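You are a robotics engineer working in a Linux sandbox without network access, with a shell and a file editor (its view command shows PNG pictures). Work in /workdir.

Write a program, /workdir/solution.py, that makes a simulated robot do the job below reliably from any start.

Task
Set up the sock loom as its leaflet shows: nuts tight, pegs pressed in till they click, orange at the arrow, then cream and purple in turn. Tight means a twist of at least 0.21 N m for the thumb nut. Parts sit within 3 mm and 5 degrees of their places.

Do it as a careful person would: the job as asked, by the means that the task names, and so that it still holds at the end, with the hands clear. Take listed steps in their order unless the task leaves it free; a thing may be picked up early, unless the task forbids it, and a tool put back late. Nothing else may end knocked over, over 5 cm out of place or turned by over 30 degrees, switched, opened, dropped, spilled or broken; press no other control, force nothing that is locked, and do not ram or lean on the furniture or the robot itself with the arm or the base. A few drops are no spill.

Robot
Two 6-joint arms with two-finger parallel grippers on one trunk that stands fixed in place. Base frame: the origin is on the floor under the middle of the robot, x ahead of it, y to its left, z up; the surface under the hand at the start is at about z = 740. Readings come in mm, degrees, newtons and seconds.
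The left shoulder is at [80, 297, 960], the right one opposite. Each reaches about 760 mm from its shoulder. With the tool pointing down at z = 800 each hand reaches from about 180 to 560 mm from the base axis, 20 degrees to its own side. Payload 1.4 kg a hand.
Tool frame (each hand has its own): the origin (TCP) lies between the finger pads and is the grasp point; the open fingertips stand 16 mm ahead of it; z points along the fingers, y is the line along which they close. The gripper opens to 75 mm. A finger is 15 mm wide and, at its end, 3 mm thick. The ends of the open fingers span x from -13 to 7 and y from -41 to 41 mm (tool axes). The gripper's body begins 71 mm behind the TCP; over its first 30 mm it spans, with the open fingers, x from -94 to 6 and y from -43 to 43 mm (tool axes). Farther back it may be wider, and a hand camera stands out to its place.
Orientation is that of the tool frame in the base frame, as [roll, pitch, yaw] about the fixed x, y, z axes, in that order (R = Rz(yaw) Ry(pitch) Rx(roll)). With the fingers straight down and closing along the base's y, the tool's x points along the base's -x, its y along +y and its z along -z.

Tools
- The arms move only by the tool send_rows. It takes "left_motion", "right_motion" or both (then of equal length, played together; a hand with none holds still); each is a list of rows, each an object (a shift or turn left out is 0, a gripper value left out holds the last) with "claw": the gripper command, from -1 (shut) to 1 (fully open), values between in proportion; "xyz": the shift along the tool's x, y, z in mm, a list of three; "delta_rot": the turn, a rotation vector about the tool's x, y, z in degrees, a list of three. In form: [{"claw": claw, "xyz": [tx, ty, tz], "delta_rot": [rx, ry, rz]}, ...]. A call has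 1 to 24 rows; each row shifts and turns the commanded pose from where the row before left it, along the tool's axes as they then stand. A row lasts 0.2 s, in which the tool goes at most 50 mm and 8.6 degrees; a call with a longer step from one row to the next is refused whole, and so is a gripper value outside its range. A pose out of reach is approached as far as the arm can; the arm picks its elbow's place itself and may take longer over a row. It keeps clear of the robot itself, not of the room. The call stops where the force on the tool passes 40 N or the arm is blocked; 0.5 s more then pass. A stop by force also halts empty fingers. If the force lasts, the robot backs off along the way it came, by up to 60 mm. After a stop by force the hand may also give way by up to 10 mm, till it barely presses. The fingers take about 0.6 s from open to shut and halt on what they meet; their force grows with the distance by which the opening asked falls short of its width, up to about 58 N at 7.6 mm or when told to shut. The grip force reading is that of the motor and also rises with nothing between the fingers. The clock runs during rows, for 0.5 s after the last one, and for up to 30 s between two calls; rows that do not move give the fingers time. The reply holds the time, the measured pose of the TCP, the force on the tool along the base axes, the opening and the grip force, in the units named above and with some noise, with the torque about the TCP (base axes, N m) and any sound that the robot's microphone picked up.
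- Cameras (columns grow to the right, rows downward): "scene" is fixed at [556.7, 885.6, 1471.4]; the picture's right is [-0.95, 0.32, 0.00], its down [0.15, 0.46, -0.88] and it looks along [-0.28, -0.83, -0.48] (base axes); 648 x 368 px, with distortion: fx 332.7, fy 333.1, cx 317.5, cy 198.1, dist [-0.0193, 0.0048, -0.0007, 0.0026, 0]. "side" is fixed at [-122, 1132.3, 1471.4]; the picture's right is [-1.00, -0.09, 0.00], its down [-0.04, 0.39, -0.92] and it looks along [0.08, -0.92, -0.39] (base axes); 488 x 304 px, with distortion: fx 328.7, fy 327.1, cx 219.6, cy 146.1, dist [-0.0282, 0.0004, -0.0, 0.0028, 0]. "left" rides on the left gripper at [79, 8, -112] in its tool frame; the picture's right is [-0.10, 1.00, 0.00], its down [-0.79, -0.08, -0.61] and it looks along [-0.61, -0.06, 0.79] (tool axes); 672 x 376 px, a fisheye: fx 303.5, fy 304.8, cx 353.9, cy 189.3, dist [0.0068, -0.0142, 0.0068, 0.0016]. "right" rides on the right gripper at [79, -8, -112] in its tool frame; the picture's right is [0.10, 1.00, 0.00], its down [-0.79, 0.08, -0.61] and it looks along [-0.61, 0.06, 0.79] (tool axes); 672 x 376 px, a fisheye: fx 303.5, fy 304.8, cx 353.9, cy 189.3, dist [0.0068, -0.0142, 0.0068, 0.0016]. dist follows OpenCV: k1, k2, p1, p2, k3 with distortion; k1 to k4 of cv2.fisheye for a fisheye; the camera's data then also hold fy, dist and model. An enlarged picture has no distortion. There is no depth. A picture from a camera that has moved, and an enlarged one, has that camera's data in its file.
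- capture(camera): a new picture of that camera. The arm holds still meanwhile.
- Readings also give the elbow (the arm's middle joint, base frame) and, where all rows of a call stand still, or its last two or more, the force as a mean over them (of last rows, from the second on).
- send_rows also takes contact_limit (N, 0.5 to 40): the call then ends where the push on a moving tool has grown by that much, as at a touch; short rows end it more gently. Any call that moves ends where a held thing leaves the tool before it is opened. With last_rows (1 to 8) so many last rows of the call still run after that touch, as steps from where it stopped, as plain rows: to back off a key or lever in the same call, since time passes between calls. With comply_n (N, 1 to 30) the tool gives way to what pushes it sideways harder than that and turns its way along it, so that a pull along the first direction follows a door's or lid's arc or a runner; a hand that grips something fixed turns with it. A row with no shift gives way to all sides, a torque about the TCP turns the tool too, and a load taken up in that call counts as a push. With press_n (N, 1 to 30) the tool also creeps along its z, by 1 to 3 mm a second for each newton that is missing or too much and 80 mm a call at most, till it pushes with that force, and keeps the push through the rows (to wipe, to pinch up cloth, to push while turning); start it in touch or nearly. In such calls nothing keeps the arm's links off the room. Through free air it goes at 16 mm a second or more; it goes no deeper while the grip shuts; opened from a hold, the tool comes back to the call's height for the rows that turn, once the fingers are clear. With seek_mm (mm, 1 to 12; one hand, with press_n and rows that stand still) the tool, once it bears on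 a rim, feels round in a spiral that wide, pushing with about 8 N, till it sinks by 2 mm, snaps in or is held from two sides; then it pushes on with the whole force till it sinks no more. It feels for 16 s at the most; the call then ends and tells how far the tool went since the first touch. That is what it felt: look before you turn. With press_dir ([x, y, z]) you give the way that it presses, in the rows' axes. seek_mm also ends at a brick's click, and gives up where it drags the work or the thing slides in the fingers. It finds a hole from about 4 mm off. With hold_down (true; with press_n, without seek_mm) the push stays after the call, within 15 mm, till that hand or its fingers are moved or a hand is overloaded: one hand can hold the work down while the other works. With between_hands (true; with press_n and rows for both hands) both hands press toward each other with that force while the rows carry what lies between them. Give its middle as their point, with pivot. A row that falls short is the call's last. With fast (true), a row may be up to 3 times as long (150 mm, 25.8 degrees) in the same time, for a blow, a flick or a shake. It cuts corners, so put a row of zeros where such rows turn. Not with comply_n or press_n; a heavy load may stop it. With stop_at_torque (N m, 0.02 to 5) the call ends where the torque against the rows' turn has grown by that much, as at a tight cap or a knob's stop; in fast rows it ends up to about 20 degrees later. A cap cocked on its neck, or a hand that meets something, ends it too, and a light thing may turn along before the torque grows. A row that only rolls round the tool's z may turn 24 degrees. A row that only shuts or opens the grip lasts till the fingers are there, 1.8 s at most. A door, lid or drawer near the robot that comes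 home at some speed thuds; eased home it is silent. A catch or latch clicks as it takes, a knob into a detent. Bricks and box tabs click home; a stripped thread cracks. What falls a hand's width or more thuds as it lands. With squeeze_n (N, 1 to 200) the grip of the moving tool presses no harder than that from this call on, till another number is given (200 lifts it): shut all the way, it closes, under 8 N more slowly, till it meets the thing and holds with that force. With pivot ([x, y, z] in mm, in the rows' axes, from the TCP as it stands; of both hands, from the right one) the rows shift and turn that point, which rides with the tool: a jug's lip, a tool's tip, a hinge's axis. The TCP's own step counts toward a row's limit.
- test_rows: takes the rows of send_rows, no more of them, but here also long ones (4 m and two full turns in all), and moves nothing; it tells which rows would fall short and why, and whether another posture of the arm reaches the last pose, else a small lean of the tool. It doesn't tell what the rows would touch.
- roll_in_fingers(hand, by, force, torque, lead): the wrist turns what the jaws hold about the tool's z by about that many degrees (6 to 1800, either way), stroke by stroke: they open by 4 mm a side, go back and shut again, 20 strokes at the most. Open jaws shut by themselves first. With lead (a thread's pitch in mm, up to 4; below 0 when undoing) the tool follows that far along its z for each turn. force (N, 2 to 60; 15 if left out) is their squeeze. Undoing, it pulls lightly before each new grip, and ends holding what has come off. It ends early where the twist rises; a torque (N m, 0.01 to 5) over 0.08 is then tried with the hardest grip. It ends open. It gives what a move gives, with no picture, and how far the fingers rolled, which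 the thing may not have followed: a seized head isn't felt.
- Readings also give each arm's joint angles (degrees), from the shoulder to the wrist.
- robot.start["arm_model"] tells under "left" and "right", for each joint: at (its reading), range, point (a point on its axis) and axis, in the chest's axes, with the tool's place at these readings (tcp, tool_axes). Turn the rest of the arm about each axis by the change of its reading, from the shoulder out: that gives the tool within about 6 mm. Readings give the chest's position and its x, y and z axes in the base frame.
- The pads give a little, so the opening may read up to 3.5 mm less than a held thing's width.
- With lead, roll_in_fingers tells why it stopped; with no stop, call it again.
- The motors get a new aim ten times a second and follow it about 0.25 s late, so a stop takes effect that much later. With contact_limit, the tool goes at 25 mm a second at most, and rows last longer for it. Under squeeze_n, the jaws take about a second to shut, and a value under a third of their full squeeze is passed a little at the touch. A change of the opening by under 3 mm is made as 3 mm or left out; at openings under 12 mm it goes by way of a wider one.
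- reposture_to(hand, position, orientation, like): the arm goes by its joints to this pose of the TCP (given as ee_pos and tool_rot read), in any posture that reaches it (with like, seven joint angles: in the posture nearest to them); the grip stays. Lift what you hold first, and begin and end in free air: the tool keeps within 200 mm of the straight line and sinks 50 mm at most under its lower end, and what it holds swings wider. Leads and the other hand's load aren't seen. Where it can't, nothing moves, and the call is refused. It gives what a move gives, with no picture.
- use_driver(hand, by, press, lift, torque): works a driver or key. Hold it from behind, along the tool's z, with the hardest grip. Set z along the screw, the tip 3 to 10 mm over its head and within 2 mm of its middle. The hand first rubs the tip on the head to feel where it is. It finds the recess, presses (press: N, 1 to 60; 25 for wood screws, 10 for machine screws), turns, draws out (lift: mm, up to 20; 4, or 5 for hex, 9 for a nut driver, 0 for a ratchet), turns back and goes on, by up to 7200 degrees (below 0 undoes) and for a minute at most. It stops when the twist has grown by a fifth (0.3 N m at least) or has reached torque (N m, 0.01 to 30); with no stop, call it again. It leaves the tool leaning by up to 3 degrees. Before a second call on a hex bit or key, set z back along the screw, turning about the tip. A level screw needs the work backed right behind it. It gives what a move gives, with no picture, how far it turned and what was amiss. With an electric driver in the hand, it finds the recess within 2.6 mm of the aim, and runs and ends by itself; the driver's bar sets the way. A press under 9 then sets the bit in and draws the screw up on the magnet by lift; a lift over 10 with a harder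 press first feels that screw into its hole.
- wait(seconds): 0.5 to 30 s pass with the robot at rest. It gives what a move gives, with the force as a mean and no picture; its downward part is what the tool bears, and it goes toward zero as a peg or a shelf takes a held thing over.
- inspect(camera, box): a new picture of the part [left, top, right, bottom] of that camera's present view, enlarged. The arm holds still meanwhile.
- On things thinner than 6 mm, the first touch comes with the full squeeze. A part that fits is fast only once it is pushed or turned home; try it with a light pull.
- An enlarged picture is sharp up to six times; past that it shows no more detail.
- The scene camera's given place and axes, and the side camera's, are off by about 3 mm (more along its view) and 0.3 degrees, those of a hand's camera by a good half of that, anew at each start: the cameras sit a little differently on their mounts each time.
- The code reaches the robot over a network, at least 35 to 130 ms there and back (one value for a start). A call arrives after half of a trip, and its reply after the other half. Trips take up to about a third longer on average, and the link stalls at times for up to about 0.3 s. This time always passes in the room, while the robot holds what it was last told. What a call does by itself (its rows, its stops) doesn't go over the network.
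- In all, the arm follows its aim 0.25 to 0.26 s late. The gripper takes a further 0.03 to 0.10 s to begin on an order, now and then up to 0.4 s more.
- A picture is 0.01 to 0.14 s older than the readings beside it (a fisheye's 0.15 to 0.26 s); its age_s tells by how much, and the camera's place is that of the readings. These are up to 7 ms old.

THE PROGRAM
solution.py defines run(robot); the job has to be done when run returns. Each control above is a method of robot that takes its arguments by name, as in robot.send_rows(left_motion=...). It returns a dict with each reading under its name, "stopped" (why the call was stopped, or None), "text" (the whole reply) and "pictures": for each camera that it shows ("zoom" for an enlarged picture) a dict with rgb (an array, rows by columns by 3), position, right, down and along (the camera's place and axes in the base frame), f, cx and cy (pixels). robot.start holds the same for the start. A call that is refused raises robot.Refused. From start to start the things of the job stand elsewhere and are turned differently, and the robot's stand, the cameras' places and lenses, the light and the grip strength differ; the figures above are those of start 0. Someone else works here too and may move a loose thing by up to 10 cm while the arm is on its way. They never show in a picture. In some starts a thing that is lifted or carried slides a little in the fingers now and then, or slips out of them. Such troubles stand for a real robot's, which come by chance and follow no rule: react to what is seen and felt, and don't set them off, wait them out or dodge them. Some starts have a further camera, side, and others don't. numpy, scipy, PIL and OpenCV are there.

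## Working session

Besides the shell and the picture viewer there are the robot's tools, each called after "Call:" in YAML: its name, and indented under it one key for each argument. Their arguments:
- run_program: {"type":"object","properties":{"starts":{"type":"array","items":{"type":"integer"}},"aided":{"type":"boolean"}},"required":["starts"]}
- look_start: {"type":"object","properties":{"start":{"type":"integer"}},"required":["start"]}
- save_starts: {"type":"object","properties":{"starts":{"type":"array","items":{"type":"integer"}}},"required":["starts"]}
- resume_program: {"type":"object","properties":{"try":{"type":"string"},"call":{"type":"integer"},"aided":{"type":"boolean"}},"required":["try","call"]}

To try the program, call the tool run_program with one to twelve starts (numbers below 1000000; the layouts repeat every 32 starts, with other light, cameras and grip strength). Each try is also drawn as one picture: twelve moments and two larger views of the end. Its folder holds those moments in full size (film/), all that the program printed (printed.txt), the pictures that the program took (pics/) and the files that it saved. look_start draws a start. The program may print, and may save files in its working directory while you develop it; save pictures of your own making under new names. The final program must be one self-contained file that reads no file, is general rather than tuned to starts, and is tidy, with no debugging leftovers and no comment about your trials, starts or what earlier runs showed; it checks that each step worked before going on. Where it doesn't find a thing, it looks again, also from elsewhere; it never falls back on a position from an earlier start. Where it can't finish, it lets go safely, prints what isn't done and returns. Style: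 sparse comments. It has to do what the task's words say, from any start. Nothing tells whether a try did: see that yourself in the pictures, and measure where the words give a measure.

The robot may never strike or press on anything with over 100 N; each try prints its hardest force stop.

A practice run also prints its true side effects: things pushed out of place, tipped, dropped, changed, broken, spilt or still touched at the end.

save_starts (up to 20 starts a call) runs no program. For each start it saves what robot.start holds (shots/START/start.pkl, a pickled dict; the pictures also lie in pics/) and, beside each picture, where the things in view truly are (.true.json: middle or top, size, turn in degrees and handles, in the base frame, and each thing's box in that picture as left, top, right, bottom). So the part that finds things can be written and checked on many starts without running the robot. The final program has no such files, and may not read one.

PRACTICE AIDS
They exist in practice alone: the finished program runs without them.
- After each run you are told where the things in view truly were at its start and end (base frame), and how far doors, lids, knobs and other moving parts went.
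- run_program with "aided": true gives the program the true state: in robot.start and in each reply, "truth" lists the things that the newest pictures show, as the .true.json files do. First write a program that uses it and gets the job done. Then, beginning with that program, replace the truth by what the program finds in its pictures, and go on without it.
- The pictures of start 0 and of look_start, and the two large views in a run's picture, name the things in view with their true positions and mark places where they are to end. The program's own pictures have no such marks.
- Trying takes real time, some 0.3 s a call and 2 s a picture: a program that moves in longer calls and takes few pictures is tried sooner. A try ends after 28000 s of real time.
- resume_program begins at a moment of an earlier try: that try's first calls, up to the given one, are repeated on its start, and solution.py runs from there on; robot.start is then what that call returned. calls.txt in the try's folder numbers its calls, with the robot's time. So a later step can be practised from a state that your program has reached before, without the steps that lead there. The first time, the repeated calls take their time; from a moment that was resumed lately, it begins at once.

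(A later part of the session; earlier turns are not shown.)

```bash
cd /workdir && cat src/e_arm.py
```

```text
# ---------------------------------------------------------------- arms

BAND = np.array([0.45, 1.2, 1.05, 0.9, 1.0, 0.8])
LAG = np.array([0.42, 0.07, 0.05, 0.06, 0.17, 0.12])
STIFFNESS = np.array([80.0, 80, 80, 10, 10, 10])
JITTER = np.array([0.1, 0.13, 0.13, 0.13, 0.15, 0.15])
SLOP = np.array([0.07, 0.05, 0.05, 0.08, 0.12, 0.15])
SUBSETS = np.array([[k >> j & 1 for j in range(6)] for k in range(1, 64)], bool)
WIDE = (170, 20, 540, 300)
CLEAR_FIT = 0.7
PARK = np.array([-25.0, -8, 100, 72, 90, 0])


def to_rows(p, R, goals):
    """Rows through the goal poses, and where they end; the robot rounds rows, so each makes up for the one before."""
    rows = []
    for goal_p, goal_R in zip(*goals):
        shift, turn = np.round((goal_p - p) @ R, 1), np.round(np.degrees(logm(R.T @ goal_R)), 2)
        p, R = p + R @ shift, R @ expm(np.radians(turn))
        rows.append({'xyz': shift.tolist(), 'delta_rot': turn.tolist()})
    return rows, (p, R)


class Arm:
    """One arm: learns its own errors from pictures, and leads each joint's command by its friction band."""

    def __init__(self, robot, hand, things):
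        self.robot, self.hand, self.things = robot, hand, things
        self.errors, self.cov = np.zeros(len(ERROR_SD)), np.diag(ERROR_SD ** 2)
        self.slop = np.zeros(6)
        self.edge = np.array([-BAND, BAND]) * (1 + LAG)
        self.mount = camera_mount(hand)
        self.cmd, self.held, self.heard, self.tint = None, None, '', np.zeros(2)
        self.daring = 0.0
        self.read(robot.start, True)

    def listen(self, reply):
        self.heard += ' '.join(line for line in reply['text'].split('\n') if 'heard' in line)
        return reply

    def read(self, reply, halted=False):
        h = self.hand
        q = ik(h, np.array(reply[h + '_ee_pos']), Rotation.from_euler('xyz', reply[h + '_tool_rot'], degrees=True).as_matrix())
        coarse = np.delete(np.array(reply[h + '_joint angles'], float), 2)
        self.motor = q if np.all(np.abs(q - coarse) < 0.5) else coarse
        if halted:
            self.cmd, self.aim = self.motor, fk(h, self.motor)
        self.q = self.motor + LAG * np.clip(self.motor - self.cmd, -BAND, BAND)
        self.opening, self.twist = reply[h + '_width'], reply[h + '_torque'][2]
        self.listen(reply)

    def pose(self, q=None):
        return true_pose(self.hand, (self.q if q is None else q) + self.slop, self.errors)

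    def joints(self, p, R):
        q = np.broadcast_to(self.q, np.shape(p)[:-1] + (6,))
        for _ in range(5):
            (true_p, true_R), (read_p, read_R) = self.pose(q), fk(self.hand, q)
            turn = read_R @ np.swapaxes(true_R, -1, -2)
            q = ik(self.hand, read_p + apply(turn, p - true_p), turn @ R)
        return q

    def base(self):
        return foot(self.hand) + self.errors[ORIGIN] - LOOM_GUESS

    def margin(self, q):
        return np.minimum((q - Q_LO) * [1, 1, 0.5, 1, 1, 1], Q_HI - q).min(-1)

    def clearance(self, p, R, opening=None):
        P = place(p, R, hand_points(self.opening if opening is None else opening))
        trunk = box_gap(P - self.base() + foot(self.hand), TRUNK)
        return np.min([box_gap(P, GROUND), box_gap(P, BACKDROP) - 8, trunk - 4, bead_gap(P, self.things)], 0).min(-1)

    def leeway(self, q, opening):
        """How far the hand, as the joints read it, is from where the robot shuns its own plate."""
        p, R = fk(self.hand, q)
        gap, near = np.full(len(q), 40.0), p[:, 0] < 350
        P = place(p[near], R[near], hand_points(np.broadcast_to(opening, len(q))[near]))
        gap[near] = box_gap(P, TRUNK + [0, 9, -12, 12, 12]).min(-1)
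        return gap

    def load_clearance(self, p, R):
        if self.held is None:
            return np.full(np.shape(p)[:-1], np.inf)
        spheres = self.held.beads()
        P = place(p, R, spheres[:, :3])
        return (np.minimum(box_gap(P, np.vstack([GROUND, BACKDROP])), bead_gap(P, self.things)) - spheres[:, 3]).min(-1)

    # -- moving

    def sync(self):
        """Makes the commanded pose the measured one, unless the robot refuses that."""
        p, R = fk(self.hand, self.motor)
        angles = Rotation.from_matrix(R).as_euler('xyz', degrees=True)
        with contextlib.suppress(self.robot.Refused):
            reply = self.robot.reposture_to(hand=self.hand, position=p.tolist(), orientation=angles.tolist())
            self.cmd, self.aim = self.motor, (p, R)
            self.read(reply)

    def play(self, commands, rest=3, claw=None, learn=False, slack=7, **options):
        commands = np.vstack([self.cmd, commands])
        fine, before = [], self.q
        for a, b in zip(commands, commands[1:]):
            P, R = fk(self.hand, np.linspace(a, b, 9))
            shift, turn = norm(np.diff(P, axis=0), axis=1), np.degrees(norm(logm(R[1:] @ R[:-1].transpose(0, 2, 1)), axis=1))
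            pace = max(8 * shift.max() / (30 if self.held else 42), turn.max(), np.abs(b - a).max() / 12)
            fine += list(np.linspace(a, b, int(pace) + 2)[1:])
        fine = np.array(fine + [commands[-1]] * rest)
        for part in np.split(fine, range(24, len(fine), 24)):
            rows, aim = to_rows(*self.aim, fk(self.hand, part))
            if claw is not None:
                rows[0]['claw'], claw = float(np.clip(claw / 37.5 - 1, -1, 1)), None
            reply = self.robot.send_rows(**{self.hand + '_motion': rows}, **options)
            self.cmd, self.aim = part[-1], aim
            self.read(reply, bool(reply['stopped']))
            if reply['stopped'] or 'out of reach' in reply['text']:
                self.sync()
                raise Trouble(reply['stopped'] or 'the pose is out of reach')
        lead, moved = self.cmd - self.q, self.q - before
        if np.abs(lead).max() > slack:
            self.sync()
            raise Trouble('the arm fell short of its aim')
        for edge, way in zip(self.edge, (-1, 1)):
            free = (moved * way > 0.25) & (lead * way > 0.4 * BAND) & (lead * way < 2 * BAND)
            edge += 0.3 * learn * free * (lead - edge)

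    def follow(self, path, strain=0.0, **options):
        lead, last, commands = np.clip(self.cmd - self.q, *1.3 * self.edge), self.q, []
        for q, extra in zip(path, np.broadcast_to(strain, np.shape(path))):
            moving = np.abs(q - last) > 0.15
            lead = np.where(moving, np.where(q > last, self.edge[1], self.edge[0]), lead)
            last = np.where(moving, q, last)
            commands.append(np.clip(last + lead + extra, Q_LO - [0, 0, 3, 0, 0, 0], Q_HI))
        self.play(commands, learn=not np.any(strain), **options)

    def line(self, p, R=None, step=15, **options):
        p0, R0 = self.pose()
        turn = np.zeros(3) if R is None else logm(R0.T @ R)
        count = int(max(norm(p - p0) / step, np.degrees(norm(turn)) / 6)) + 1
        t = np.arange(1, count + 1)[:, None] / count
        self.follow(self.joints(p0 + (p - p0) * t, R0 @ expm(turn * t)), **options)

    def raised(self, q, height):
        p, R = self.pose(q)
        up = self.joints(p + height * UP, R)
        return up if self.margin(up) > 0 else q - np.array([0, 1, 0, -0.4, 0, 0]) * height / 7

    def travel(self, goal, **options):
        """Goes to these joint angles on the lowest way that keeps the hand and its load clear."""
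        def room(path):
            p, R = self.pose(path)
            return np.min([self.clearance(p, R), self.load_clearance(p, R), self.leeway(path, self.opening) + 6], 0)

        best, t = None, np.linspace(0, 1, 16)[:, None]
        ends = np.minimum(room(np.array([self.q, goal])), 14)
        for first, second in ((0, 0), (25, 0), (0, 25), (25, 25), (60, 25), (25, 60), (60, 60), (110, 110), (170, 170)):
            way = [self.q, self.raised(self.q, first), self.raised(goal, second), goal]
            path = np.vstack([a + (b - a) * t for a, b in zip(way, way[1:])])
            wanted = np.minimum(14, (ends - 2 + 0.8 * norm(path[:, None] - [self.q, goal], axis=2)).min(1))
            spare = (room(path) - wanted).min()
            if best is None or spare > best[0]:
                best = spare, [q for q, used in zip(way[1:], (first, second, True)) if used]
            if spare > 0:
                break
        self.follow(best[1], **options)

    def miss(self, p, R, point):
        now_p, now_R = self.pose()
        return np.r_[p + R @ point - now_p - now_R @ point, np.degrees(logm(R @ now_R.T))]

    def settle(self, p, R, point=np.zeros(3), tol=0.8, weights=(1, 1, 1, 0.4, 0.4, 0.4), tries=6):
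        """Nudges as few joints as will do until the tool's point is within tol of its goal."""
        weights = np.array(weights, float)
        for _ in range(tries):
            miss = self.miss(p, R, point) * weights
            if norm(miss[:3]) < tol and norm(miss[3:]) < 1.5 * tol:
                break
            P, A = self.pose(self.q + 0.1 * np.eye(7, 6, -1))
            P = P + A @ point
            J = np.hstack([P[1:] - P[0], np.degrees(logm(A[1:] @ A[0].T))]).T * 10 * weights[:, None]
            B = J * SUBSETS[:, None]
            back = B.transpose(0, 2, 1)
            steps = apply(np.linalg.inv(back @ B + 0.01 * np.eye(6)), back @ miss)
            lead = self.cmd - self.q
            taut = lead * np.sign(steps) > 0.55 * BAND
            scatter = ((B * (JITTER * np.where(taut, 1.0, 1.5))[:, None]) ** 2).sum((1, 2))
            cost = ((miss - steps @ J.T) ** 2).sum(1) + scatter
            k = cost.argmin()
            if cost[k] > miss @ miss:
                break
            edge = np.where(steps[k] > 0, self.edge[1], self.edge[0])
            edge = np.where(taut[k], np.where(np.abs(steps[k]) < 0.6, lead, (lead + edge) / 2), edge).clip(*1.3 * self.edge)
            count = int(np.abs(J @ steps[k])[:3].max() / 6) + 1
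            t = np.arange(1, count + 1)[:, None] / count
            self.play(np.where(SUBSETS[k], self.q + edge + steps[k] * t, self.cmd), rest=2, learn=True)
        return self.miss(p, R, point)

    def strain(self, point, force, torque=np.zeros(3)):
        """How far the commands must lead the joints for the tool's point to bear this force and torque."""
        p, R, pivots, axes, _ = chain(self.hand, self.motor)
        moments = [a @ (np.cross(p + R @ point - at, force) / 1000 + torque) for at, a in zip(pivots, axes)]
        return np.degrees(np.array(moments) / STIFFNESS)

    def push(self, point, force, sway=0.0):
        """Presses the tool's point down, if asked with a torque that goes once round to rock what it holds."""
        def with_friction(lead):
            return lead + np.clip(lead / 0.5, -1, 1) * BAND

        torques = rot('z', np.arange(0, 361, 45)) @ [sway, 0, 0] if sway else []
        rocking = [with_friction(self.strain(point, np.zeros(3), torque)) for torque in torques] + [np.zeros(6)]
        self.play(self.motor + with_friction(self.strain(point, -force * UP)) + rocking, rest=2, slack=40)

    def rise(self, height, step=6):
        self.line(self.pose()[0] + height * UP, step=step)

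    def grip(self, opening, squeeze=200):
        self.play([self.cmd], rest=1, claw=opening, squeeze_n=squeeze)

    def draws_out(self, squeeze):
        """Lifts with a grip too light to lift the loom; tells whether the held thing came along."""
        width, (p, R) = self.opening, self.pose()
        self.grip(0, squeeze)
        for _ in range(2):
            with contextlib.suppress(Trouble):
                self.line(p + 26 * UP, R, step=2)
                break
        self.grip(0, 15)
        return self.opening > width - 2

    def tip(self):
        p, R = self.pose()
        return p + R @ self.held.foot()

    def upright(self, R):
        """The orientation nearest to R in which the held thing's axis is vertical."""
        axis = R @ self.held.R[:, 2]
        return expm(unit(np.cross(axis, UP) + 1e-9) * np.arccos(min(axis[2], 1.0))) @ R

    # -- looking

    def picture(self, box):
        reply = self.listen(self.robot.inspect(camera=self.hand, box=[int(v) for v in box]))
        return View(reply['pictures']['zoom'], self.mount, self.opening)

    def look(self):
        view = self.picture(WIDE)
        self.locate(view)
        self.tint = view.balance(self.tint)
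        return view

    def zoom(self, points, pad=12):
        """An enlarged view of these points of the scene, placed as the last look placed the arm."""
        p, R = self.pose()
        lens = self.robot.start['pictures'][self.hand]
        X = ((points - p) @ R - self.mount[0]) @ self.mount[1]
        off = norm(X[:, :2], axis=1, keepdims=True) + 1e-9
        uv = X[:, :2] / off * np.arctan2(off, X[:, 2:]) * lens['f'] + [lens['cx'], lens['cy']]
        half = np.maximum(np.ptp(uv, axis=0) / 2 + pad * lens['f'] / X[:, 2].min(), (50, 40))
        middle = (uv.min(0) + uv.max(0)) / 2
        box = np.clip(np.r_[middle - half, middle + half], 0, lens['rgb'].shape[1::-1] * 2)
        view = self.picture(box.astype(int))
        view.pos, view.axes = p + R @ self.mount[0], R @ self.mount[1]
        view.balance(self.tint)
        return view

    def measure(self, swings=(0,), depth_sd=0.2, view=None):
        """Finds how the held thing lies in the fingers, trying it swung by these angles about the closing line."""
        (p, R), held = self.pose(), self.held
        sides = np.radians((0, 7, -7) if len(swings) > 1 and held.kind == 'peg' else (0,))
        guesses = [held.moved(held.p, expm(np.cross(held.R[:, 2], [0, side, 0])) @ held.R).swung(swing).carried(p, R)
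                   for swing in swings for side in sides]
        view = view or self.zoom(np.vstack([guess.beads()[:, :3] for guess in guesses]), 14)
        sight = unit(held.p - self.mount[0])
        shifts = R @ (2 * np.eye(3) + (depth_sd - 2) * np.outer(sight, sight))
        turns = R * ((4, 12, 4) if held.kind == 'peg' else (2, 4, 2))
        fits = [trace(view, guess, shifts, turns, (5, 3, 1.5, 0.8, 0.5, 0.4)) for guess in guesses]
        found = max(fits, key=lambda t: t.score - 0.1 * norm(t.R[:, 2] - R @ held.R[:, 2]))
        if found.score > CLEAR_FIT:
            self.held = found.within(p, R)
        return found.score

    def locate(self, view):
        """Places the view by the kit's holes and corrects the arm's errors with it (iterated Kalman update)."""
        count = len(self.errors)
        prior = np.r_[self.errors, np.zeros(6)]
        cov = np.diag(np.r_[np.zeros(count), SLOP ** 2])
        cov[:count, :count] = self.cov + np.diag(BOARD_DRIFT ** 2)

        def linearise(x):
            X = x + 0.01 * np.eye(count + 7, count + 6, -1)
            p, R = true_pose(self.hand, self.q + X[:, count:], X[:, :count])
            pos, axes = p + R @ self.mount[0], R @ self.mount[1]
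            view.pos, view.axes = pos[0], axes[0]
            return np.hstack([pos[1:] - pos[0], logm(axes[1:] @ axes[0].T)]).T / 0.01

        G, x = linearise(prior), prior
        spots, post = dark_spots(view), G @ cov @ G.T
        score, pairs = match_holes(view, 2 * post, spots)
        if len(spots) >= 5 and 2 * len(pairs) < len(spots):
            shoved = cov + np.diag(np.r_[40 * BOARD_DRIFT, np.zeros(6)] ** 2)
            other = match_holes(view, G @ shoved @ G.T, spots)
            if other[0] > score + 15 and len(other[1]) >= 5:
                cov, (score, pairs) = shoved, other
        seen, holes = np.array(pairs if score > 12 else [], int).reshape(-1, 2).T
        for reach in (0, 0, 0, 0, 4, 2.5, 1.2, 0.8):
            J, r = hole_misfit(view, spots[seen, :2], HOLES[holes])
            Je, re = edge_misfit(view, post, reach) if reach else (J[:0], r[:0])
            C, d, step = G @ cov @ G.T, G @ (x - prior), np.zeros(6)
            for width in (2 * reach, reach, reach / 2, 0):
                weight = 1 / (1 + ((re - Je @ step) / max(width, 0.6)) ** 2) ** 2
                A, b = J.T @ J + Je.T * weight @ Je, J.T @ r + Je.T * weight @ re
                pull = np.linalg.solve(np.eye(6) + A @ C, b + A @ d)
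                step = C @ pull - d
            x, gain = prior + cov @ G.T @ pull, np.linalg.solve(np.eye(6) + A @ C, A)
            post, shrink = C - C @ gain @ C, cov @ G.T @ gain @ G @ cov
            G = linearise(x)
        view.holes, view.edges, view.cov = len(holes), int(weight.sum()), post
        self.errors, self.slop, self.cov = x[:count], x[count:], (cov - (shrink + shrink.T) / 2)[:count, :count]

    def align_camera(self, views):
        """Finds where the camera sits on its mount from the outline of the open fingers, which all views share."""
        slopes = [np.hypot(*np.gradient(np.log(view.rgb + 14).mean(2))) * 2 for view in views]
        edges = np.median([slope / (slope + 0.2) for slope in slopes], 0).astype(np.float32)
        side = np.vstack([np.linspace(a, b, 8)[1:-1] for a, b in zip(FINGER_OUTLINE, FINGER_OUTLINE[1:])]) + [0, self.opening / 2, 0]
        points, view, shift = np.vstack([side, side * [1, -1, 1]]), views[0], np.zeros(3)
        view.pos, view.axes = self.mount
        for step in (1.2, 0.4, 0.12):
            trials = shift + step * np.stack(grid(*[range(-4, 5)] * 3), -1)
            shift = trials[sample(edges, view.project(points - trials[:, None])).mean(1).argmax()]
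        self.mount = self.mount[0] + shift, self.mount[1]
        self.errors[AT_TOOL] -= shift

    def viewpoint(self, target, distance, rng):
        yaw, lean, side = grid(np.arange(-135, 136, 15), np.arange(-24, 49, 8), (-30, -15, 0, 15, 30))
        R = tool(yaw, lean, side)
        sight = unit([-0.3, 0, 1])
        p = target - R @ (self.mount[0] + distance * sight)
        q = self.joints(p, R)
        slant = np.degrees(np.arccos(-(R @ sight)[:, 2]))
        cost = slant + 0.1 * np.abs(q - self.q).max(1) + 0.2 * np.abs(side) + rng.uniform(0, 5, len(q))
        order = [k for k in np.argsort(cost) if self.margin(q[k]) > 4][:150]
        clear = np.nonzero(self.clearance(p[order], R[order]) > 16)[0] if order else []
        return q[order[clear[0]]] if len(clear) else None

    def calibrate(self):
        s = SIDE[self.hand]
        views = []
        for x, y in ((-70, 190), (-70, 110), (-130, 220), (-30, 260), (-130, 120)):
            self.line(np.array([x, s * y, 950.0]), tool(0, 10), step=40)
            views.append(self.look())
            if views[-1].holes >= 7:
                break
        else:
            raise Trouble('the loom is not to be seen')
        for (x, y, z), yaw, lean, side in (((-40, 130, 880), -40, 25, 0), ((-70, 260, 870), 10, 10, 15), ((-10, 240, 870), 60, 30, -10)):
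            q = self.joints(np.array([x, s * y, z], float), tool(s * yaw, lean, s * side))
            self.travel(np.clip(q, Q_LO + [0, 0, 15, 3, 3, 3], Q_HI - 3))
            views.append(self.look())
        self.align_camera(views)
```

```bash
cd /workdir && cat src/d_find.py src/f_plan.py
```

```text
# ---------------------------------------------------------------- finding things

PEG_COLOURS = ('orange', 'purple', 'cream')
LEAST = {'orange': 0.42, 'purple': 0.42, 'cream': 0.6, 'brass': 0.55, 'brown': 0.5}


def outline(view, pieces, step):
    """Points along the silhouette of convex pieces, and their outward normals in the picture."""
    hulls = []
    for P in pieces:
        uv = view.project(P)
        order = cv2.convexHull(uv.astype(np.float32), returnPoints=False)[:, 0]
        side = np.roll(uv[order], -1, 0) - uv[order]
        length = norm(side, axis=1) + 1e-9
        hulls.append((P[order], uv[order], side[:, ::-1] * [1, -1] / length[:, None], length))
    points, normals = [], []
    for P, _, out, length in hulls:
        ends = np.cumsum(length)
        along = np.arange(step / 2, min(ends[-1], 4000), step)
        k = np.searchsorted(ends, along)
        Q = P[k] + (np.roll(P, -1, 0) - P)[k] * (1 - (ends[k] - along) / length[k])[:, None]
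        beside = view.project(Q) + 1.5 * out[k]
        bare = np.all([(beside @ n.T - (uv * n).sum(1)).max(1) > 0 for _, uv, n, _ in hulls], 0)
        points.append(Q[bare])
        normals.append(out[k][bare])
    return np.vstack(points), np.vstack(normals)


def find_edges(view, P, normals, reach, colour):
    """Along each normal: the offset of the likeliest edge of something of this colour, its strength and its sidedness."""
    t = np.arange(-int(reach) - 3, int(reach) + 4)
    uv = view.project(P)[:, None] + normals[:, None] * t[:, None]
    S, like = sample(view.rgb, uv) + 14, sample(view.like[colour], uv)
    slope = norm((S[:, 2:] - S[:, :-2]) / S.mean(1, keepdims=True) @ CONTRAST, axis=2)
    before, here, after = slope[:, 1:-3], slope[:, 2:-2], slope[:, 3:-1]
    inside, outside = like[:, :-6], like[:, 6:]
    merit = here / (here + 0.1) * (here >= before) * (here > after) * (0.3 + inside) * (1.3 - 0.8 * outside)
    pick = np.arange(len(P)), (merit * np.exp(-0.5 * (t[3:-3] / reach) ** 2)).argmax(1)
    bulge = np.maximum(2 * here[pick] - before[pick] - after[pick], 1e-6)
    offset = t[3:-3][pick[1]] + np.clip(0.5 * (after[pick] - before[pick]) / bulge, -0.5, 0.5)
    return offset, ramp(here[pick], 0.015, 0.08) * (merit[pick] > 0), (inside - outside)[pick]


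def trace(view, thing, shifts, turns, reaches):
    """Moves the thing's silhouette onto the picture's edges; the score is the share of it that finds them."""
    scale = view.scale(thing.middle())
    spread = np.zeros((6, 6))
    spread[:3, :3], spread[3:, 3:] = shifts, np.radians(turns)
    found, x = thing.moved(thing.p, thing.R), np.zeros(6)
    found.score = 0.0
    for reach in reaches:
        P, normals = outline(view, [place(found.p, found.R, s) for s in SHAPES[thing.kind]], max(1.5, 1.2 * scale))
        seen = view.sees(P)
        found.seen = seen.mean() if len(P) else 0.0
        if found.seen < 0.4:
            return found
        P, normals, reach = P[seen], normals[seen], max(2.0, reach * scale)
        offset, strength, _ = find_edges(view, P, normals, reach, thing.colour)
        J = np.einsum('ij,ijk->ik', normals, pixel_jacobian(view.f, view.pos, view.axes, P, found.p)[1]) @ spread
        step, noise = np.zeros(6), max(0.7, 0.3 * scale)
        for width in (reach, reach / 2, reach / 3, reach / 4):
            weight = strength / (1 + ((offset - J @ step) / max(width, noise)) ** 2) ** 2 / (1.5 * noise) ** 2
            step = np.linalg.solve(J.T * weight @ J + np.eye(6), J.T * weight @ offset - x)
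        x = x + step
        found.p, found.R = thing.p + (spread @ x)[:3], expm((spread @ x)[3:]) @ thing.R
    found.score = np.mean(strength * np.exp(-0.5 * ((offset - J @ step) / noise) ** 2))
    return found


def coloured(view, thing):
    core = thing.beads()[:, :3]
    core = core[view.sees(core)]
    return ramp(sample(view.like[thing.colour], view.project(core)).mean(), 0.15, 0.6) if len(core) else 0.0


def fit(view, thing, shift_sd, turn_sd, reaches=(5, 3, 2, 1.2, 0.8)):
    found = trace(view, thing, np.diag(shift_sd), np.diag(turn_sd), reaches)
    found.score *= coloured(view, found)
    return found


def peg_frame(towards_ball):
    z = unit(towards_ball)
    x = unit(np.cross([0.36, 0.48, 0.8], z))
    return np.array([x, np.cross(z, x), z]).T


def on_floor(view, uv, height):
    for z in (RAIL_Z, RACK_Z, PLATE_Z, MAT_Z, TABLE_Z):
        P = view.on_plane(uv, z + height)
        if floor_at(P) >= z:
            break
    return P


def bars(view, colours):
    """Middles, directions and colours of peg-sized bars in the picture, as seen from above."""
    corners = view.on_plane(np.argwhere(view.free[::24, ::24])[:, ::-1] * 24, MAT_Z + 7)[:, :2]
    low = np.clip(np.maximum(corners.min(0), view.pos[:2] - 300), (-260, -500), (100, 400))
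    high = np.maximum(np.minimum(np.minimum(corners.max(0), view.pos[:2] + 300), (185, 470)), low + 60)
    X, Y = np.meshgrid(np.arange(low[0], high[0]), np.arange(low[1], high[1]))
    P = np.stack([X, Y, np.full(X.shape, MAT_Z + 7)], -1)
    uv = view.project(P)
    over_table = on_table(view.on_plane(uv, TABLE_Z + 7), -4)
    valid = (view.sees(P) & over_table & (unit(view.pos - P)[..., 2] > 0.6)).astype(np.float32)
    image = np.log(sample(view.rgb, uv) + 14) @ CONTRAST
    gx, gy = (cv2.Sobel(image, -1, a, 1 - a, scale=0.25) for a in (1, 0))
    xx, xy, yy = (gx * gx).sum(2), (gx * gy).sum(2), (gy * gy).sum(2)
    likes = [sample(view.like[c], uv) * valid for c in colours]
    U, V = np.meshgrid(np.arange(-32, 33), np.arange(-32, 33))
    angles, best, which = np.radians(np.arange(0, 180, 9)), np.zeros(X.shape, np.float32), np.zeros(X.shape + (2,), int)
    for turn, a in enumerate(angles):
        c, s = float(np.cos(a)), float(np.sin(a))
        along, across = U * c + V * s, V * c - U * s

        def mean(values, mask):
            return cv2.filter2D(values, -1, mask.astype(np.float32) / mask.sum(), borderType=cv2.BORDER_CONSTANT)

        def edges(i, j):
            slope = np.sqrt(np.abs(xx * i * i + 2 * xy * i * j + yy * j * j)) - 0.5 * np.sqrt(np.abs(xx * j * j - 2 * xy * i * j + yy * i * i))
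            return cv2.dilate(slope.clip(0) / (slope.clip(0) + 0.06) * valid, np.ones((3, 3), np.uint8))

        flank, end = edges(-s, c), edges(c, s)
        flanks = np.minimum(*[mean(flank, (np.abs(along) < 20) & (np.abs(across - d) < 0.8)) for d in (6, -6)])
        ends = np.minimum(*[mean(end, (np.abs(along - d) < 1.5) & (np.abs(across) < 3)) for d in (26, -26)])
        for colour, like in enumerate(likes):
            score = (flanks + 0.5 * ends) * mean(like, (np.abs(along) < 24) & (np.abs(across) < 3.5))
            which[score > best] = turn, colour
            best = np.maximum(best, score)
    peaks = np.argwhere((best > 0.4) & (best == cv2.dilate(best, np.ones((11, 11), np.uint8))))
    for i, j in sorted(peaks, key=lambda peak: -best[tuple(peak)])[:22]:
        a, colour = which[i, j]
        yield P[i, j], np.array([np.cos(angles[a]), np.sin(angles[a]), 0]), colours[colour]


def lying_peg(view, middle, way, colour):
    head, collar = on_floor(view, view.project(middle + 19 * way), HEAD), on_floor(view, view.project(middle - 15 * way), 7.5)
    return fit(view, Thing('peg', colour, head, peg_frame(head - collar)), (4, 4, 0.4), (1.5, 1.5, 10))


def tilted(view, level):
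    """The thing as found lying level, unless it fits clearly better when propped up on something."""
    if not 0.7 * LEAST[level.colour] < level.score < 0.85:
        return level
    free = fit(view, level, (5, 5, 4), (14, 14, 8), (5, 3, 2, 1.2, 0.8))
    ray = (view.pos - free.middle()) / (view.pos - free.middle())[2]
    spheres = free.beads()
    free.p = free.p - ray * (box_gap(spheres[:, :3], GROUND) - spheres[:, 3] + 0.4).min()
    free = fit(view, free, (2, 2, 0.5), (6, 6, 4), (2, 1.2, 0.8))
    return free if free.score > level.score + 0.08 and norm(logm(free.R @ level.R.T)[:2]) < 0.6 else level


def peg_in(hole, colour, score=1.0):
    return Thing('peg', colour, hole - PEG_COLLAR * UP, np.eye(3), score)


def standing_peg(view, hole):
    core = view.project(peg_in(hole, None).beads()[:7, :3])
    colour = next((c for c in PEG_COLOURS[:2] if sample(view.like[c], core).mean() > 0.5), 'cream')
    return peg_in(hole, colour, max(0.01, fit(view, peg_in(hole, colour), (0.8, 0.8, 1), (1, 1, 1), (2.5, 1.5, 1, 0.8)).score))


def blobs(view, colour, width, z):
    size = int(width * view.f / max(view.pos[2] - z, 100)) | 1
    mask = cv2.morphologyEx(((view.like[colour] > 0.5) * view.free).astype(np.uint8), cv2.MORPH_OPEN, np.ones((size, size), np.uint8))
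    for contour in cv2.findContours(mask, cv2.RETR_EXTERNAL, cv2.CHAIN_APPROX_NONE)[0]:
        (x, y), (a, b), turn = cv2.minAreaRect(view.on_plane(contour[:, 0], z)[:, :2].astype(np.float32))
        if on_table(np.array([x, y]), 0):
            yield np.array([x, y, z]), max(a, b), min(a, b), turn + 90 * (b > a)


def lying_nut(view, middle):
    return fit(view, Thing('nut', 'brass', on_floor(view, view.project(middle), 10) + 5 * UP, np.eye(3)), (5, 5, 0.4), (1, 1, 1))


def lying_bridge(view, middle, turn):
    guess = Thing('bridge', 'brown', on_floor(view, view.project(middle), 6) + rot('z', turn) @ [-20, 0, 6], rot('z', turn))
    found = tilted(view, fit(view, guess, (6, 6, 0.4), (1, 1, 8), (9, 6, 4, 2, 1.2, 0.8)))
    ways = [found, found.moved(found.at(40, 0, 0), found.R @ rot('z', 180))]
    return min(ways, key=lambda t: hole_shade(view, t.p, t.R, 3.8) + hole_shade(view, t.at(HOLE_SPAN, 0, 0), t.R, 4.2))


def lying_thing(view, kind, colour, middle, way):
    if kind == 'bridge':
        return lying_bridge(view, middle, heading(way))
    if kind == 'nut':
        return tilted(view, lying_nut(view, middle))
    return max((tilted(view, lying_peg(view, middle, s * way, colour)) for s in (1, -1)), key=lambda t: t.score)


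def hole_shade(view, p, R, radius):
    """Brightness within a would-be hole against that round it."""
    inner, outer = (sample(view.rgb, view.project(place(p, R, lathe((0, r))))).mean() + 5 for r in (0.55 * radius, radius + 2.5))
    return inner / outer


def overlap(a, b):
    A, B = a.beads(), b.beads()
    return (A[:, None, 3] + B[:, 3] - norm(A[:, None, :3] - B[:, :3], axis=2)).max()


def cover(view, thing, others):
    """The share of the thing that lies in line with the others in this view."""
    spheres = np.vstack([np.zeros((0, 4))] + [t.beads() for t in others])
    off = norm(np.cross(unit(thing.beads()[:, None, :3] - view.pos), spheres[:, :3] - view.pos), axis=2)
    return np.any(off < spheres[:, 3] + 1, 1).mean()


def alike(a, b):
    return a.colour == b.colour and norm(a.p - b.p) < 8


def lying_things(view, known):
    guesses = [(t.kind, t.colour, t.middle(), t.R[:, 2 if t.kind == 'peg' else 0]) for t in known]
    guesses += [('peg', colour, middle, way) for middle, way, colour in bars(view, PEG_COLOURS)]
    for middle, length, width, _ in blobs(view, 'brass', 4, MAT_Z + 8):
        if 14 < width and length < 75:
            guesses.append(('nut', 'brass', middle, UP))
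    for middle, length, width, turn in blobs(view, 'brown', 12, MAT_Z + 8):
        if 25 < width < 75 and 60 < length < 125:
            guesses.append(('bridge', 'brown', middle, rot('z', turn)[:, 0]))
    kept = []
    for thing in sorted((lying_thing(view, *guess) for guess in guesses), key=lambda t: -t.score * (1 + t.seen)):
        if any(t.colour == thing.colour and norm(t.middle() - thing.middle()) < 7 for t in known):
            credible = thing.score > LEAST[thing.colour] - 0.1 and thing.seen > 0.6
        else:
            credible = thing.score > LEAST[thing.colour] and thing.seen > 0.9
        if credible and on_table(thing.middle(), 3) and all(overlap(thing, other) < 5 for other in kept):
            kept.append(thing)
    return kept
# ---------------------------------------------------------------- planning

LEANS = np.arange(-45.0, 66, 5)
PEG_LEANS = np.arange(-5.0, 51, 5)
PEG_PAD = np.array([0.0, 0, 9])
HOVER, HOVER_OPENING = 34.0, 48.0
WALLS = np.array([edge for box in RACKS + RAILS[:1] + [MAT] for edge in list(rim(*box))[::3]
                  if min(floor_at(edge[:3] - 2 * edge[3:] + d * np.cross(UP, edge[3:])) for d in (-12, 12)) == box[4]
                  and floor_at(edge[:3] + 3 * edge[3:]) < box[4] - 10 and on_table(edge[:3], 20)])
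Grasp = namedtuple('Grasp', 'p R flush opening width by_head cost')


def penalty(value, bad, good):
    return np.where(value < bad, np.inf, 10 * ramp(value, good, bad) ** 2)


def effort(arm, p, R, opening, lifts=(4, 12, 26), stretch=1.3):
    """The cost of lowering the hand to each of these poses; endless where it is out of reach or blocked."""
    cost, gap, opening = np.full(len(p), np.inf), np.full(len(p), np.inf), np.broadcast_to(opening, len(p))
    ok = np.nonzero(norm((p - apply(R, TCP) - arm.base())[:, :2], axis=1) < 620)[0]
    if len(ok):
        q, high = arm.joints(p[ok], R[ok]), arm.joints(p[ok] + HOVER * UP, R[ok])
        margin = np.minimum(arm.margin(q), arm.margin(high) + 3)
        cost[ok] = np.maximum(penalty(margin, 2, 12), stretch * penalty(q[:, 2] + 2 * arm.daring, 36, 82))
        ok, q, high = (v[np.isfinite(cost[ok])] for v in (ok, q, high))
        gap[ok] = np.minimum(arm.leeway(q, opening[ok]), arm.leeway(high, np.maximum(opening[ok], HOVER_OPENING)))
    for lift in (None,) + lifts:
        ok = np.nonzero(np.isfinite(cost) & (gap > 0.3))[0]
        for k in np.split(ok, range(150, len(ok), 150)) if len(ok) else ():
            found = arm.clearance(p[k] + (lift or 0) * UP, R[k], opening[k]) + arm.daring
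            gap[k] = np.minimum(gap[k], 3.5 + 2 * found if lift is None else found)
    return cost + penalty(gap, 0.3, 4.5)


def pad_point(lean, height, shift=0.0):
    """The spot on the pads that lies this high above the fingertips' lowest corner."""
    x = np.interp(lean, (-45, 0, 45), (-6, -0.5, 1.9)) + shift
    a = np.radians(lean)
    return np.stack([x, 0 * x, 16 - (height - np.where(lean > 0, 6 - x, x + 7) * np.abs(np.sin(a))) / np.cos(a)], -1)


def swing(held):
    """The lean of the tool at which the held peg hangs straight down."""
    return np.degrees(np.arctan2(-held.R[0, 2], -held.R[2, 2]))


def grasps(thing, direct):
    """Ways to take the thing: those from which it can be fitted, or all. It turns flush with the pads as they shut."""
    frame, centre, around, twists = thing.R, thing.p, range(-180, 180, 15), (-35, -20, 0, 20, 35)
    if thing.standing():
        rows = [grid([0], around, [0], PEG_LEANS, [0], (23, 31), [8], [0], [13.3])]
    elif thing.kind == 'peg':
        across = unit(np.cross(thing.R[:, 2], UP))
        frame = np.array([-thing.R[:, 2], across, np.cross(across, thing.R[:, 2])]).T
        rows = [grid([0], (0, 180), [0], LEANS, (-10, 0, 10), (20, 27), (5.8, 4.4), [0], [13.3])]
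        if not direct:
            rows += [grid([along], [yaw], twists, LEANS[1::2], (-18, 0, 18), (19, 26, 38), (6, 4.4), [0], [10.5])
                     for along, yaw in ((16, 0), (21, 180))]
            rows += [grid([19.8], (90, -90), [0], LEANS, [0], (59, 67), (6, 4.4), (-3, 0, 3), [51.2])]
    elif thing.kind == 'bridge':
        centre = thing.at(0, 0, -6)
        rows = [grid((-6, 4, 14, 24), (0, 180), [0], LEANS, [0], (51, 60), (4.5, 3), [0], [42.6])]
        if not direct:
            rows += [grid((-10, 5, 20, 35, 50), (0, 180), twists, LEANS[1::2], [0], (51, 60, 75), (4.5, 3), [0], [42.6]),
                     grid((-10, 20, 50), (0, 180), twists, LEANS[1::2], (-9, 9), (51, 60, 72), (7, 5.5), [0], [42.6])]
    else:
        centre = thing.at(0, 0, -5)
        rows = [grid([0], around, [0], LEANS[4:-2], [0], (36, 45), [6.5], [0], [26.8])]
    along, yaw, twist, lean, side, opening, height, shift, width = np.hstack(rows)
    R, flush = frame @ tool(yaw + twist, lean, side), frame @ tool(yaw, lean, side * (thing.kind == 'peg'))
    pad = pad_point(lean, height - opening / 2 * np.abs(np.sin(np.radians(side))), shift)
    if thing.standing():
        pad[:] = PEG_PAD
    cost = ((lean - 10) / 25) ** 2 + 0.25 * np.abs(side) + 1.5 * (np.minimum(height.max(), 6) - height).clip(0) + (twist / 12) ** 2
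    p = centre + along[:, None] * frame[:, 0] - apply(R, pad)
    return Grasp(p, R, flush, opening, width, width == 13.3, cost + 0.4 * np.abs(shift))


def some(grasp, which):
    return Grasp(*(values[which] for values in grasp))


def apart(grasp, p, R):
    """How unlike the pose each grasp is; 1 is about 10 mm or 10 degrees."""
    return norm(grasp.p - p, axis=-1) / 10 + norm(grasp.R - R, axis=(-2, -1)) * 4


def in_hand(thing, grasp):
    turn = grasp.R @ grasp.flush.T
    middle = grasp.p + grasp.R @ PEG_PAD
    return thing.moved(middle + turn @ (thing.p - middle), turn @ thing.R).within(grasp.p, grasp.R)


def lever(R, head):
    """How far a peg held by its head stands out sideways from the wrist."""
    return norm(apply(R, TCP + head + 74 * UP)[..., :2], axis=-1)


def insertions(arm, holes, head, leans):
    """Costs and yaws, by hole and lean, of pressing in a peg held by its head; a long lever strains the wrist."""
    k, lean, off = grid(range(len(holes)), leans, range(-60, 61, 12))
    hole = np.array(holes)[k.astype(int)]
    yaw = heading(hole - arm.base()) + off
    R = tool(yaw, lean)
    cost = effort(arm, hole - PEG_COLLAR * UP - apply(R, head), R, 25, (0, 14)) + (lever(R, head) / 55) ** 2 + (off / 40) ** 2
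    cost, yaw = (v.reshape(len(holes), len(leans), -1) for v in (cost + penalty(lean, -12, 10), yaw))
    return cost.min(2), np.take_along_axis(yaw, cost.argmin(2)[..., None], 2)[..., 0]


def swipe_costs(costs):
    """Costs by lean where the lean comes from a swipe, and so is some degrees off."""
    padded = np.pad(costs, 1, constant_values=np.inf)
    return costs + 0.5 * np.minimum(np.maximum(padded[:-2], padded[2:]) - np.minimum(costs, 99), 12).clip(0)


def seated(colour, spot):
    if colour == 'brown':
        return Thing('bridge', colour, spot - 14 * UP, rot('z', -90 * np.sign(spot[1])))
    return Thing('nut', colour, spot + 7.5 * UP, np.eye(3)) if colour == 'brass' else peg_in(spot, colour)


def seatings(colour, stud):
    """Poses in which a bridge or nut is set onto a stud. A bridge goes in with its near edge first, which also saves reach."""
    thing = seated(colour, stud)
    if thing.kind == 'bridge':
        return [(thing.p + 1.5 * UP, rot('y', -4) @ thing.R)]
    return [(thing.p, rot('z', yaw)) for yaw in range(0, 360, 30)]


def fitter(arm, colour, places):
    """Gives the function that tells the cost of getting a thing from each grasp into the best of these places."""
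    def rigid(thing, grasp):
        costs = []
        for p, R in (seating for stud in places for seating in seatings(colour, stud)):
            turn = R @ thing.R.T
            costs.append(effort(arm, p + (grasp.p - thing.p) @ turn.T, turn @ grasp.R, grasp.opening, (4, 14)))
        return np.min(costs, 0)

    def swung(thing, grasp):
        way = -thing.R[:, 2] @ grasp.R
        b = np.degrees(np.arctan2(way[:, 0], way[:, 2]))
        as_is = np.interp(b, PEG_LEANS, by_lean.clip(0, 999), 999, 999)
        swiped = (swipe_costs(by_lean) + 4 + (np.abs(b[:, None] - PEG_LEANS) / 50) ** 2).min(1)
        return np.minimum(np.where(as_is < 99, as_is, np.inf), swiped + penalty(np.minimum(b + 100, 112 - b), 0, 30))

    if colour not in PEG_COLOURS:
        return rigid
    by_lean = insertions(arm, places, PEG_PAD, PEG_LEANS)[0].min(0)
    return swung


def strokes(arm, top):
    """The longest run of hand poses in which the arm can turn a nut clockwise, and the pads' spot on it."""
    best, yaws = (0, None, None), heading(top - arm.base()) + np.arange(110, -111, -10)
    for lean in range(0, 41, 5):
        R, pad = tool(yaws, lean), pad_point(lean, 6.5)
        fine = np.r_[False, effort(arm, top - 5 * UP - R @ pad, R, 42, (4,), 0.7) < 6, False]
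        for start, end in np.nonzero(np.diff(fine))[0].reshape(-1, 2):
            merit = min(end - start - 1, 18) * (1 - lean / 70)
            if merit > best[0]:
                best = merit, R[start:end], pad
    return best


def plan_swipe(arm, goal):
    """A path on which a wall swings the lightly held peg towards the goal lean; returns it with the swing it gives."""
    b = swing(arm.held)
    s = np.sign(goal - b)
    k, lean = grid(range(len(WALLS)), np.arange(-60, 66, 5))
    first, last = s * (lean - b), np.maximum(s * (lean - goal), -22)
    k, lean, first, last = (v[(first < 56) & (first > last + 2) & (first > -10)] for v in (k.astype(int), lean, first, last))
    tip, out = WALLS[k, :3] - 8 * UP, WALLS[k, 3:]
    R = tool(heading(-s * out), lean)

    def hand(angle, pick=slice(None)):
        a = np.radians(angle)[:, None]
        off = np.where(a > 0, 4 * np.cos(a), 4 / np.cos(a) - 7 * np.tan(a))
        return tip[pick] + (off - PEG_TIP * np.sin(a)) * out[pick] - PEG_TIP * np.cos(a) * UP - R[pick] @ arm.held.p

    room = np.min([bead_gap(tip + d * out + 0.6 * d * UP, arm.things) for d in (4, 16, 28)], 0)
    cost = penalty(room, 9, 16) + (first.clip(30) - 30) ** 2 / 120 + 0.25 * (last - s * (lean - goal)) + (last.clip(None, 0) / 14) ** 2
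    cost += 3 * (tip[:, 2] < MAT_Z) + norm(tip - arm.pose()[0], axis=1) / 150
    for p in (hand(first) + 7 * out, hand(last), hand((first + last) / 2)):
        ok = np.isfinite(cost)
        cost[ok] += effort(arm, p[ok], R[ok], 26, (0,)) / 2
    if not np.isfinite(cost).any():
        raise Trouble('no wall is in reach to swing the peg against')
    k = cost.argmin()
    angles = np.linspace(first[k], last[k], int((first[k] - last[k]) / 5) + 2)
    return hand(angles, k), R[k], out[k], lean[k] - s * last[k] - b


def resting(held, by_head):
    """An orientation of the tool for laying the thing down, and the thing's pose in the hand once it lies."""
    if held.kind != 'peg':
        return held.R.T, held
    if abs(held.R[1, 2]) > 0.7:
        return tool(0, 20), held
    b = swing(held)
    way = 1 if b < 5 else -1
    lean = b + 90 * way
    if by_head:
        lean = np.clip(15, *sorted((lean, b + 45 * way)))
    return tool(0, lean), held.swung(lean - 90 * way - b)


def rests(arm, held, by_head, opening):
    """Free spots on the mat where the arm can lay down what it holds: costs, hand poses and the thing as it lies."""
    R, held = resting(held, by_head)
    spots = np.vstack([np.stack(grid(range(-175, -79, 24), range(-216, 217, 27), [MAT_Z]), -1),
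                       np.stack(grid((-150, -100, -50, 0), (-375, 375), [MAT_Z]), -1),
                       np.stack(grid([95], range(-216, 217, 54), [MAT_Z]), -1)])
    k, yaw = grid(range(len(spots)), range(0, 360, 20))
    R = rot('z', yaw) @ R
    p = spots[k.astype(int)] - apply(R, held.middle())
    spheres = held.beads()
    P = place(p, R, spheres[:, :3])
    lift = np.maximum(MAT_Z + 0.3 - (P[..., 2] - spheres[:, 3]).min(1), MAT_Z + 0.8 - place(p, R, hand_points(opening))[..., 2].min(1))
    p, P = p + lift[:, None] * UP, P + lift[:, None, None] * UP
    room = (np.minimum(box_gap(P, GROUND[2:]), bead_gap(P, arm.things)) - spheres[:, 3]).min(1)
    room = np.minimum(room, np.minimum(P[..., 0].min(1) - MAT[0], MAT[3] - np.abs(P[..., 1]).max(1)))
    cost = penalty(room, 5, 20) / 2
    ok = np.isfinite(cost)
    cost[ok] += effort(arm, p[ok], R[ok], opening)
    return cost, p, R, held
```

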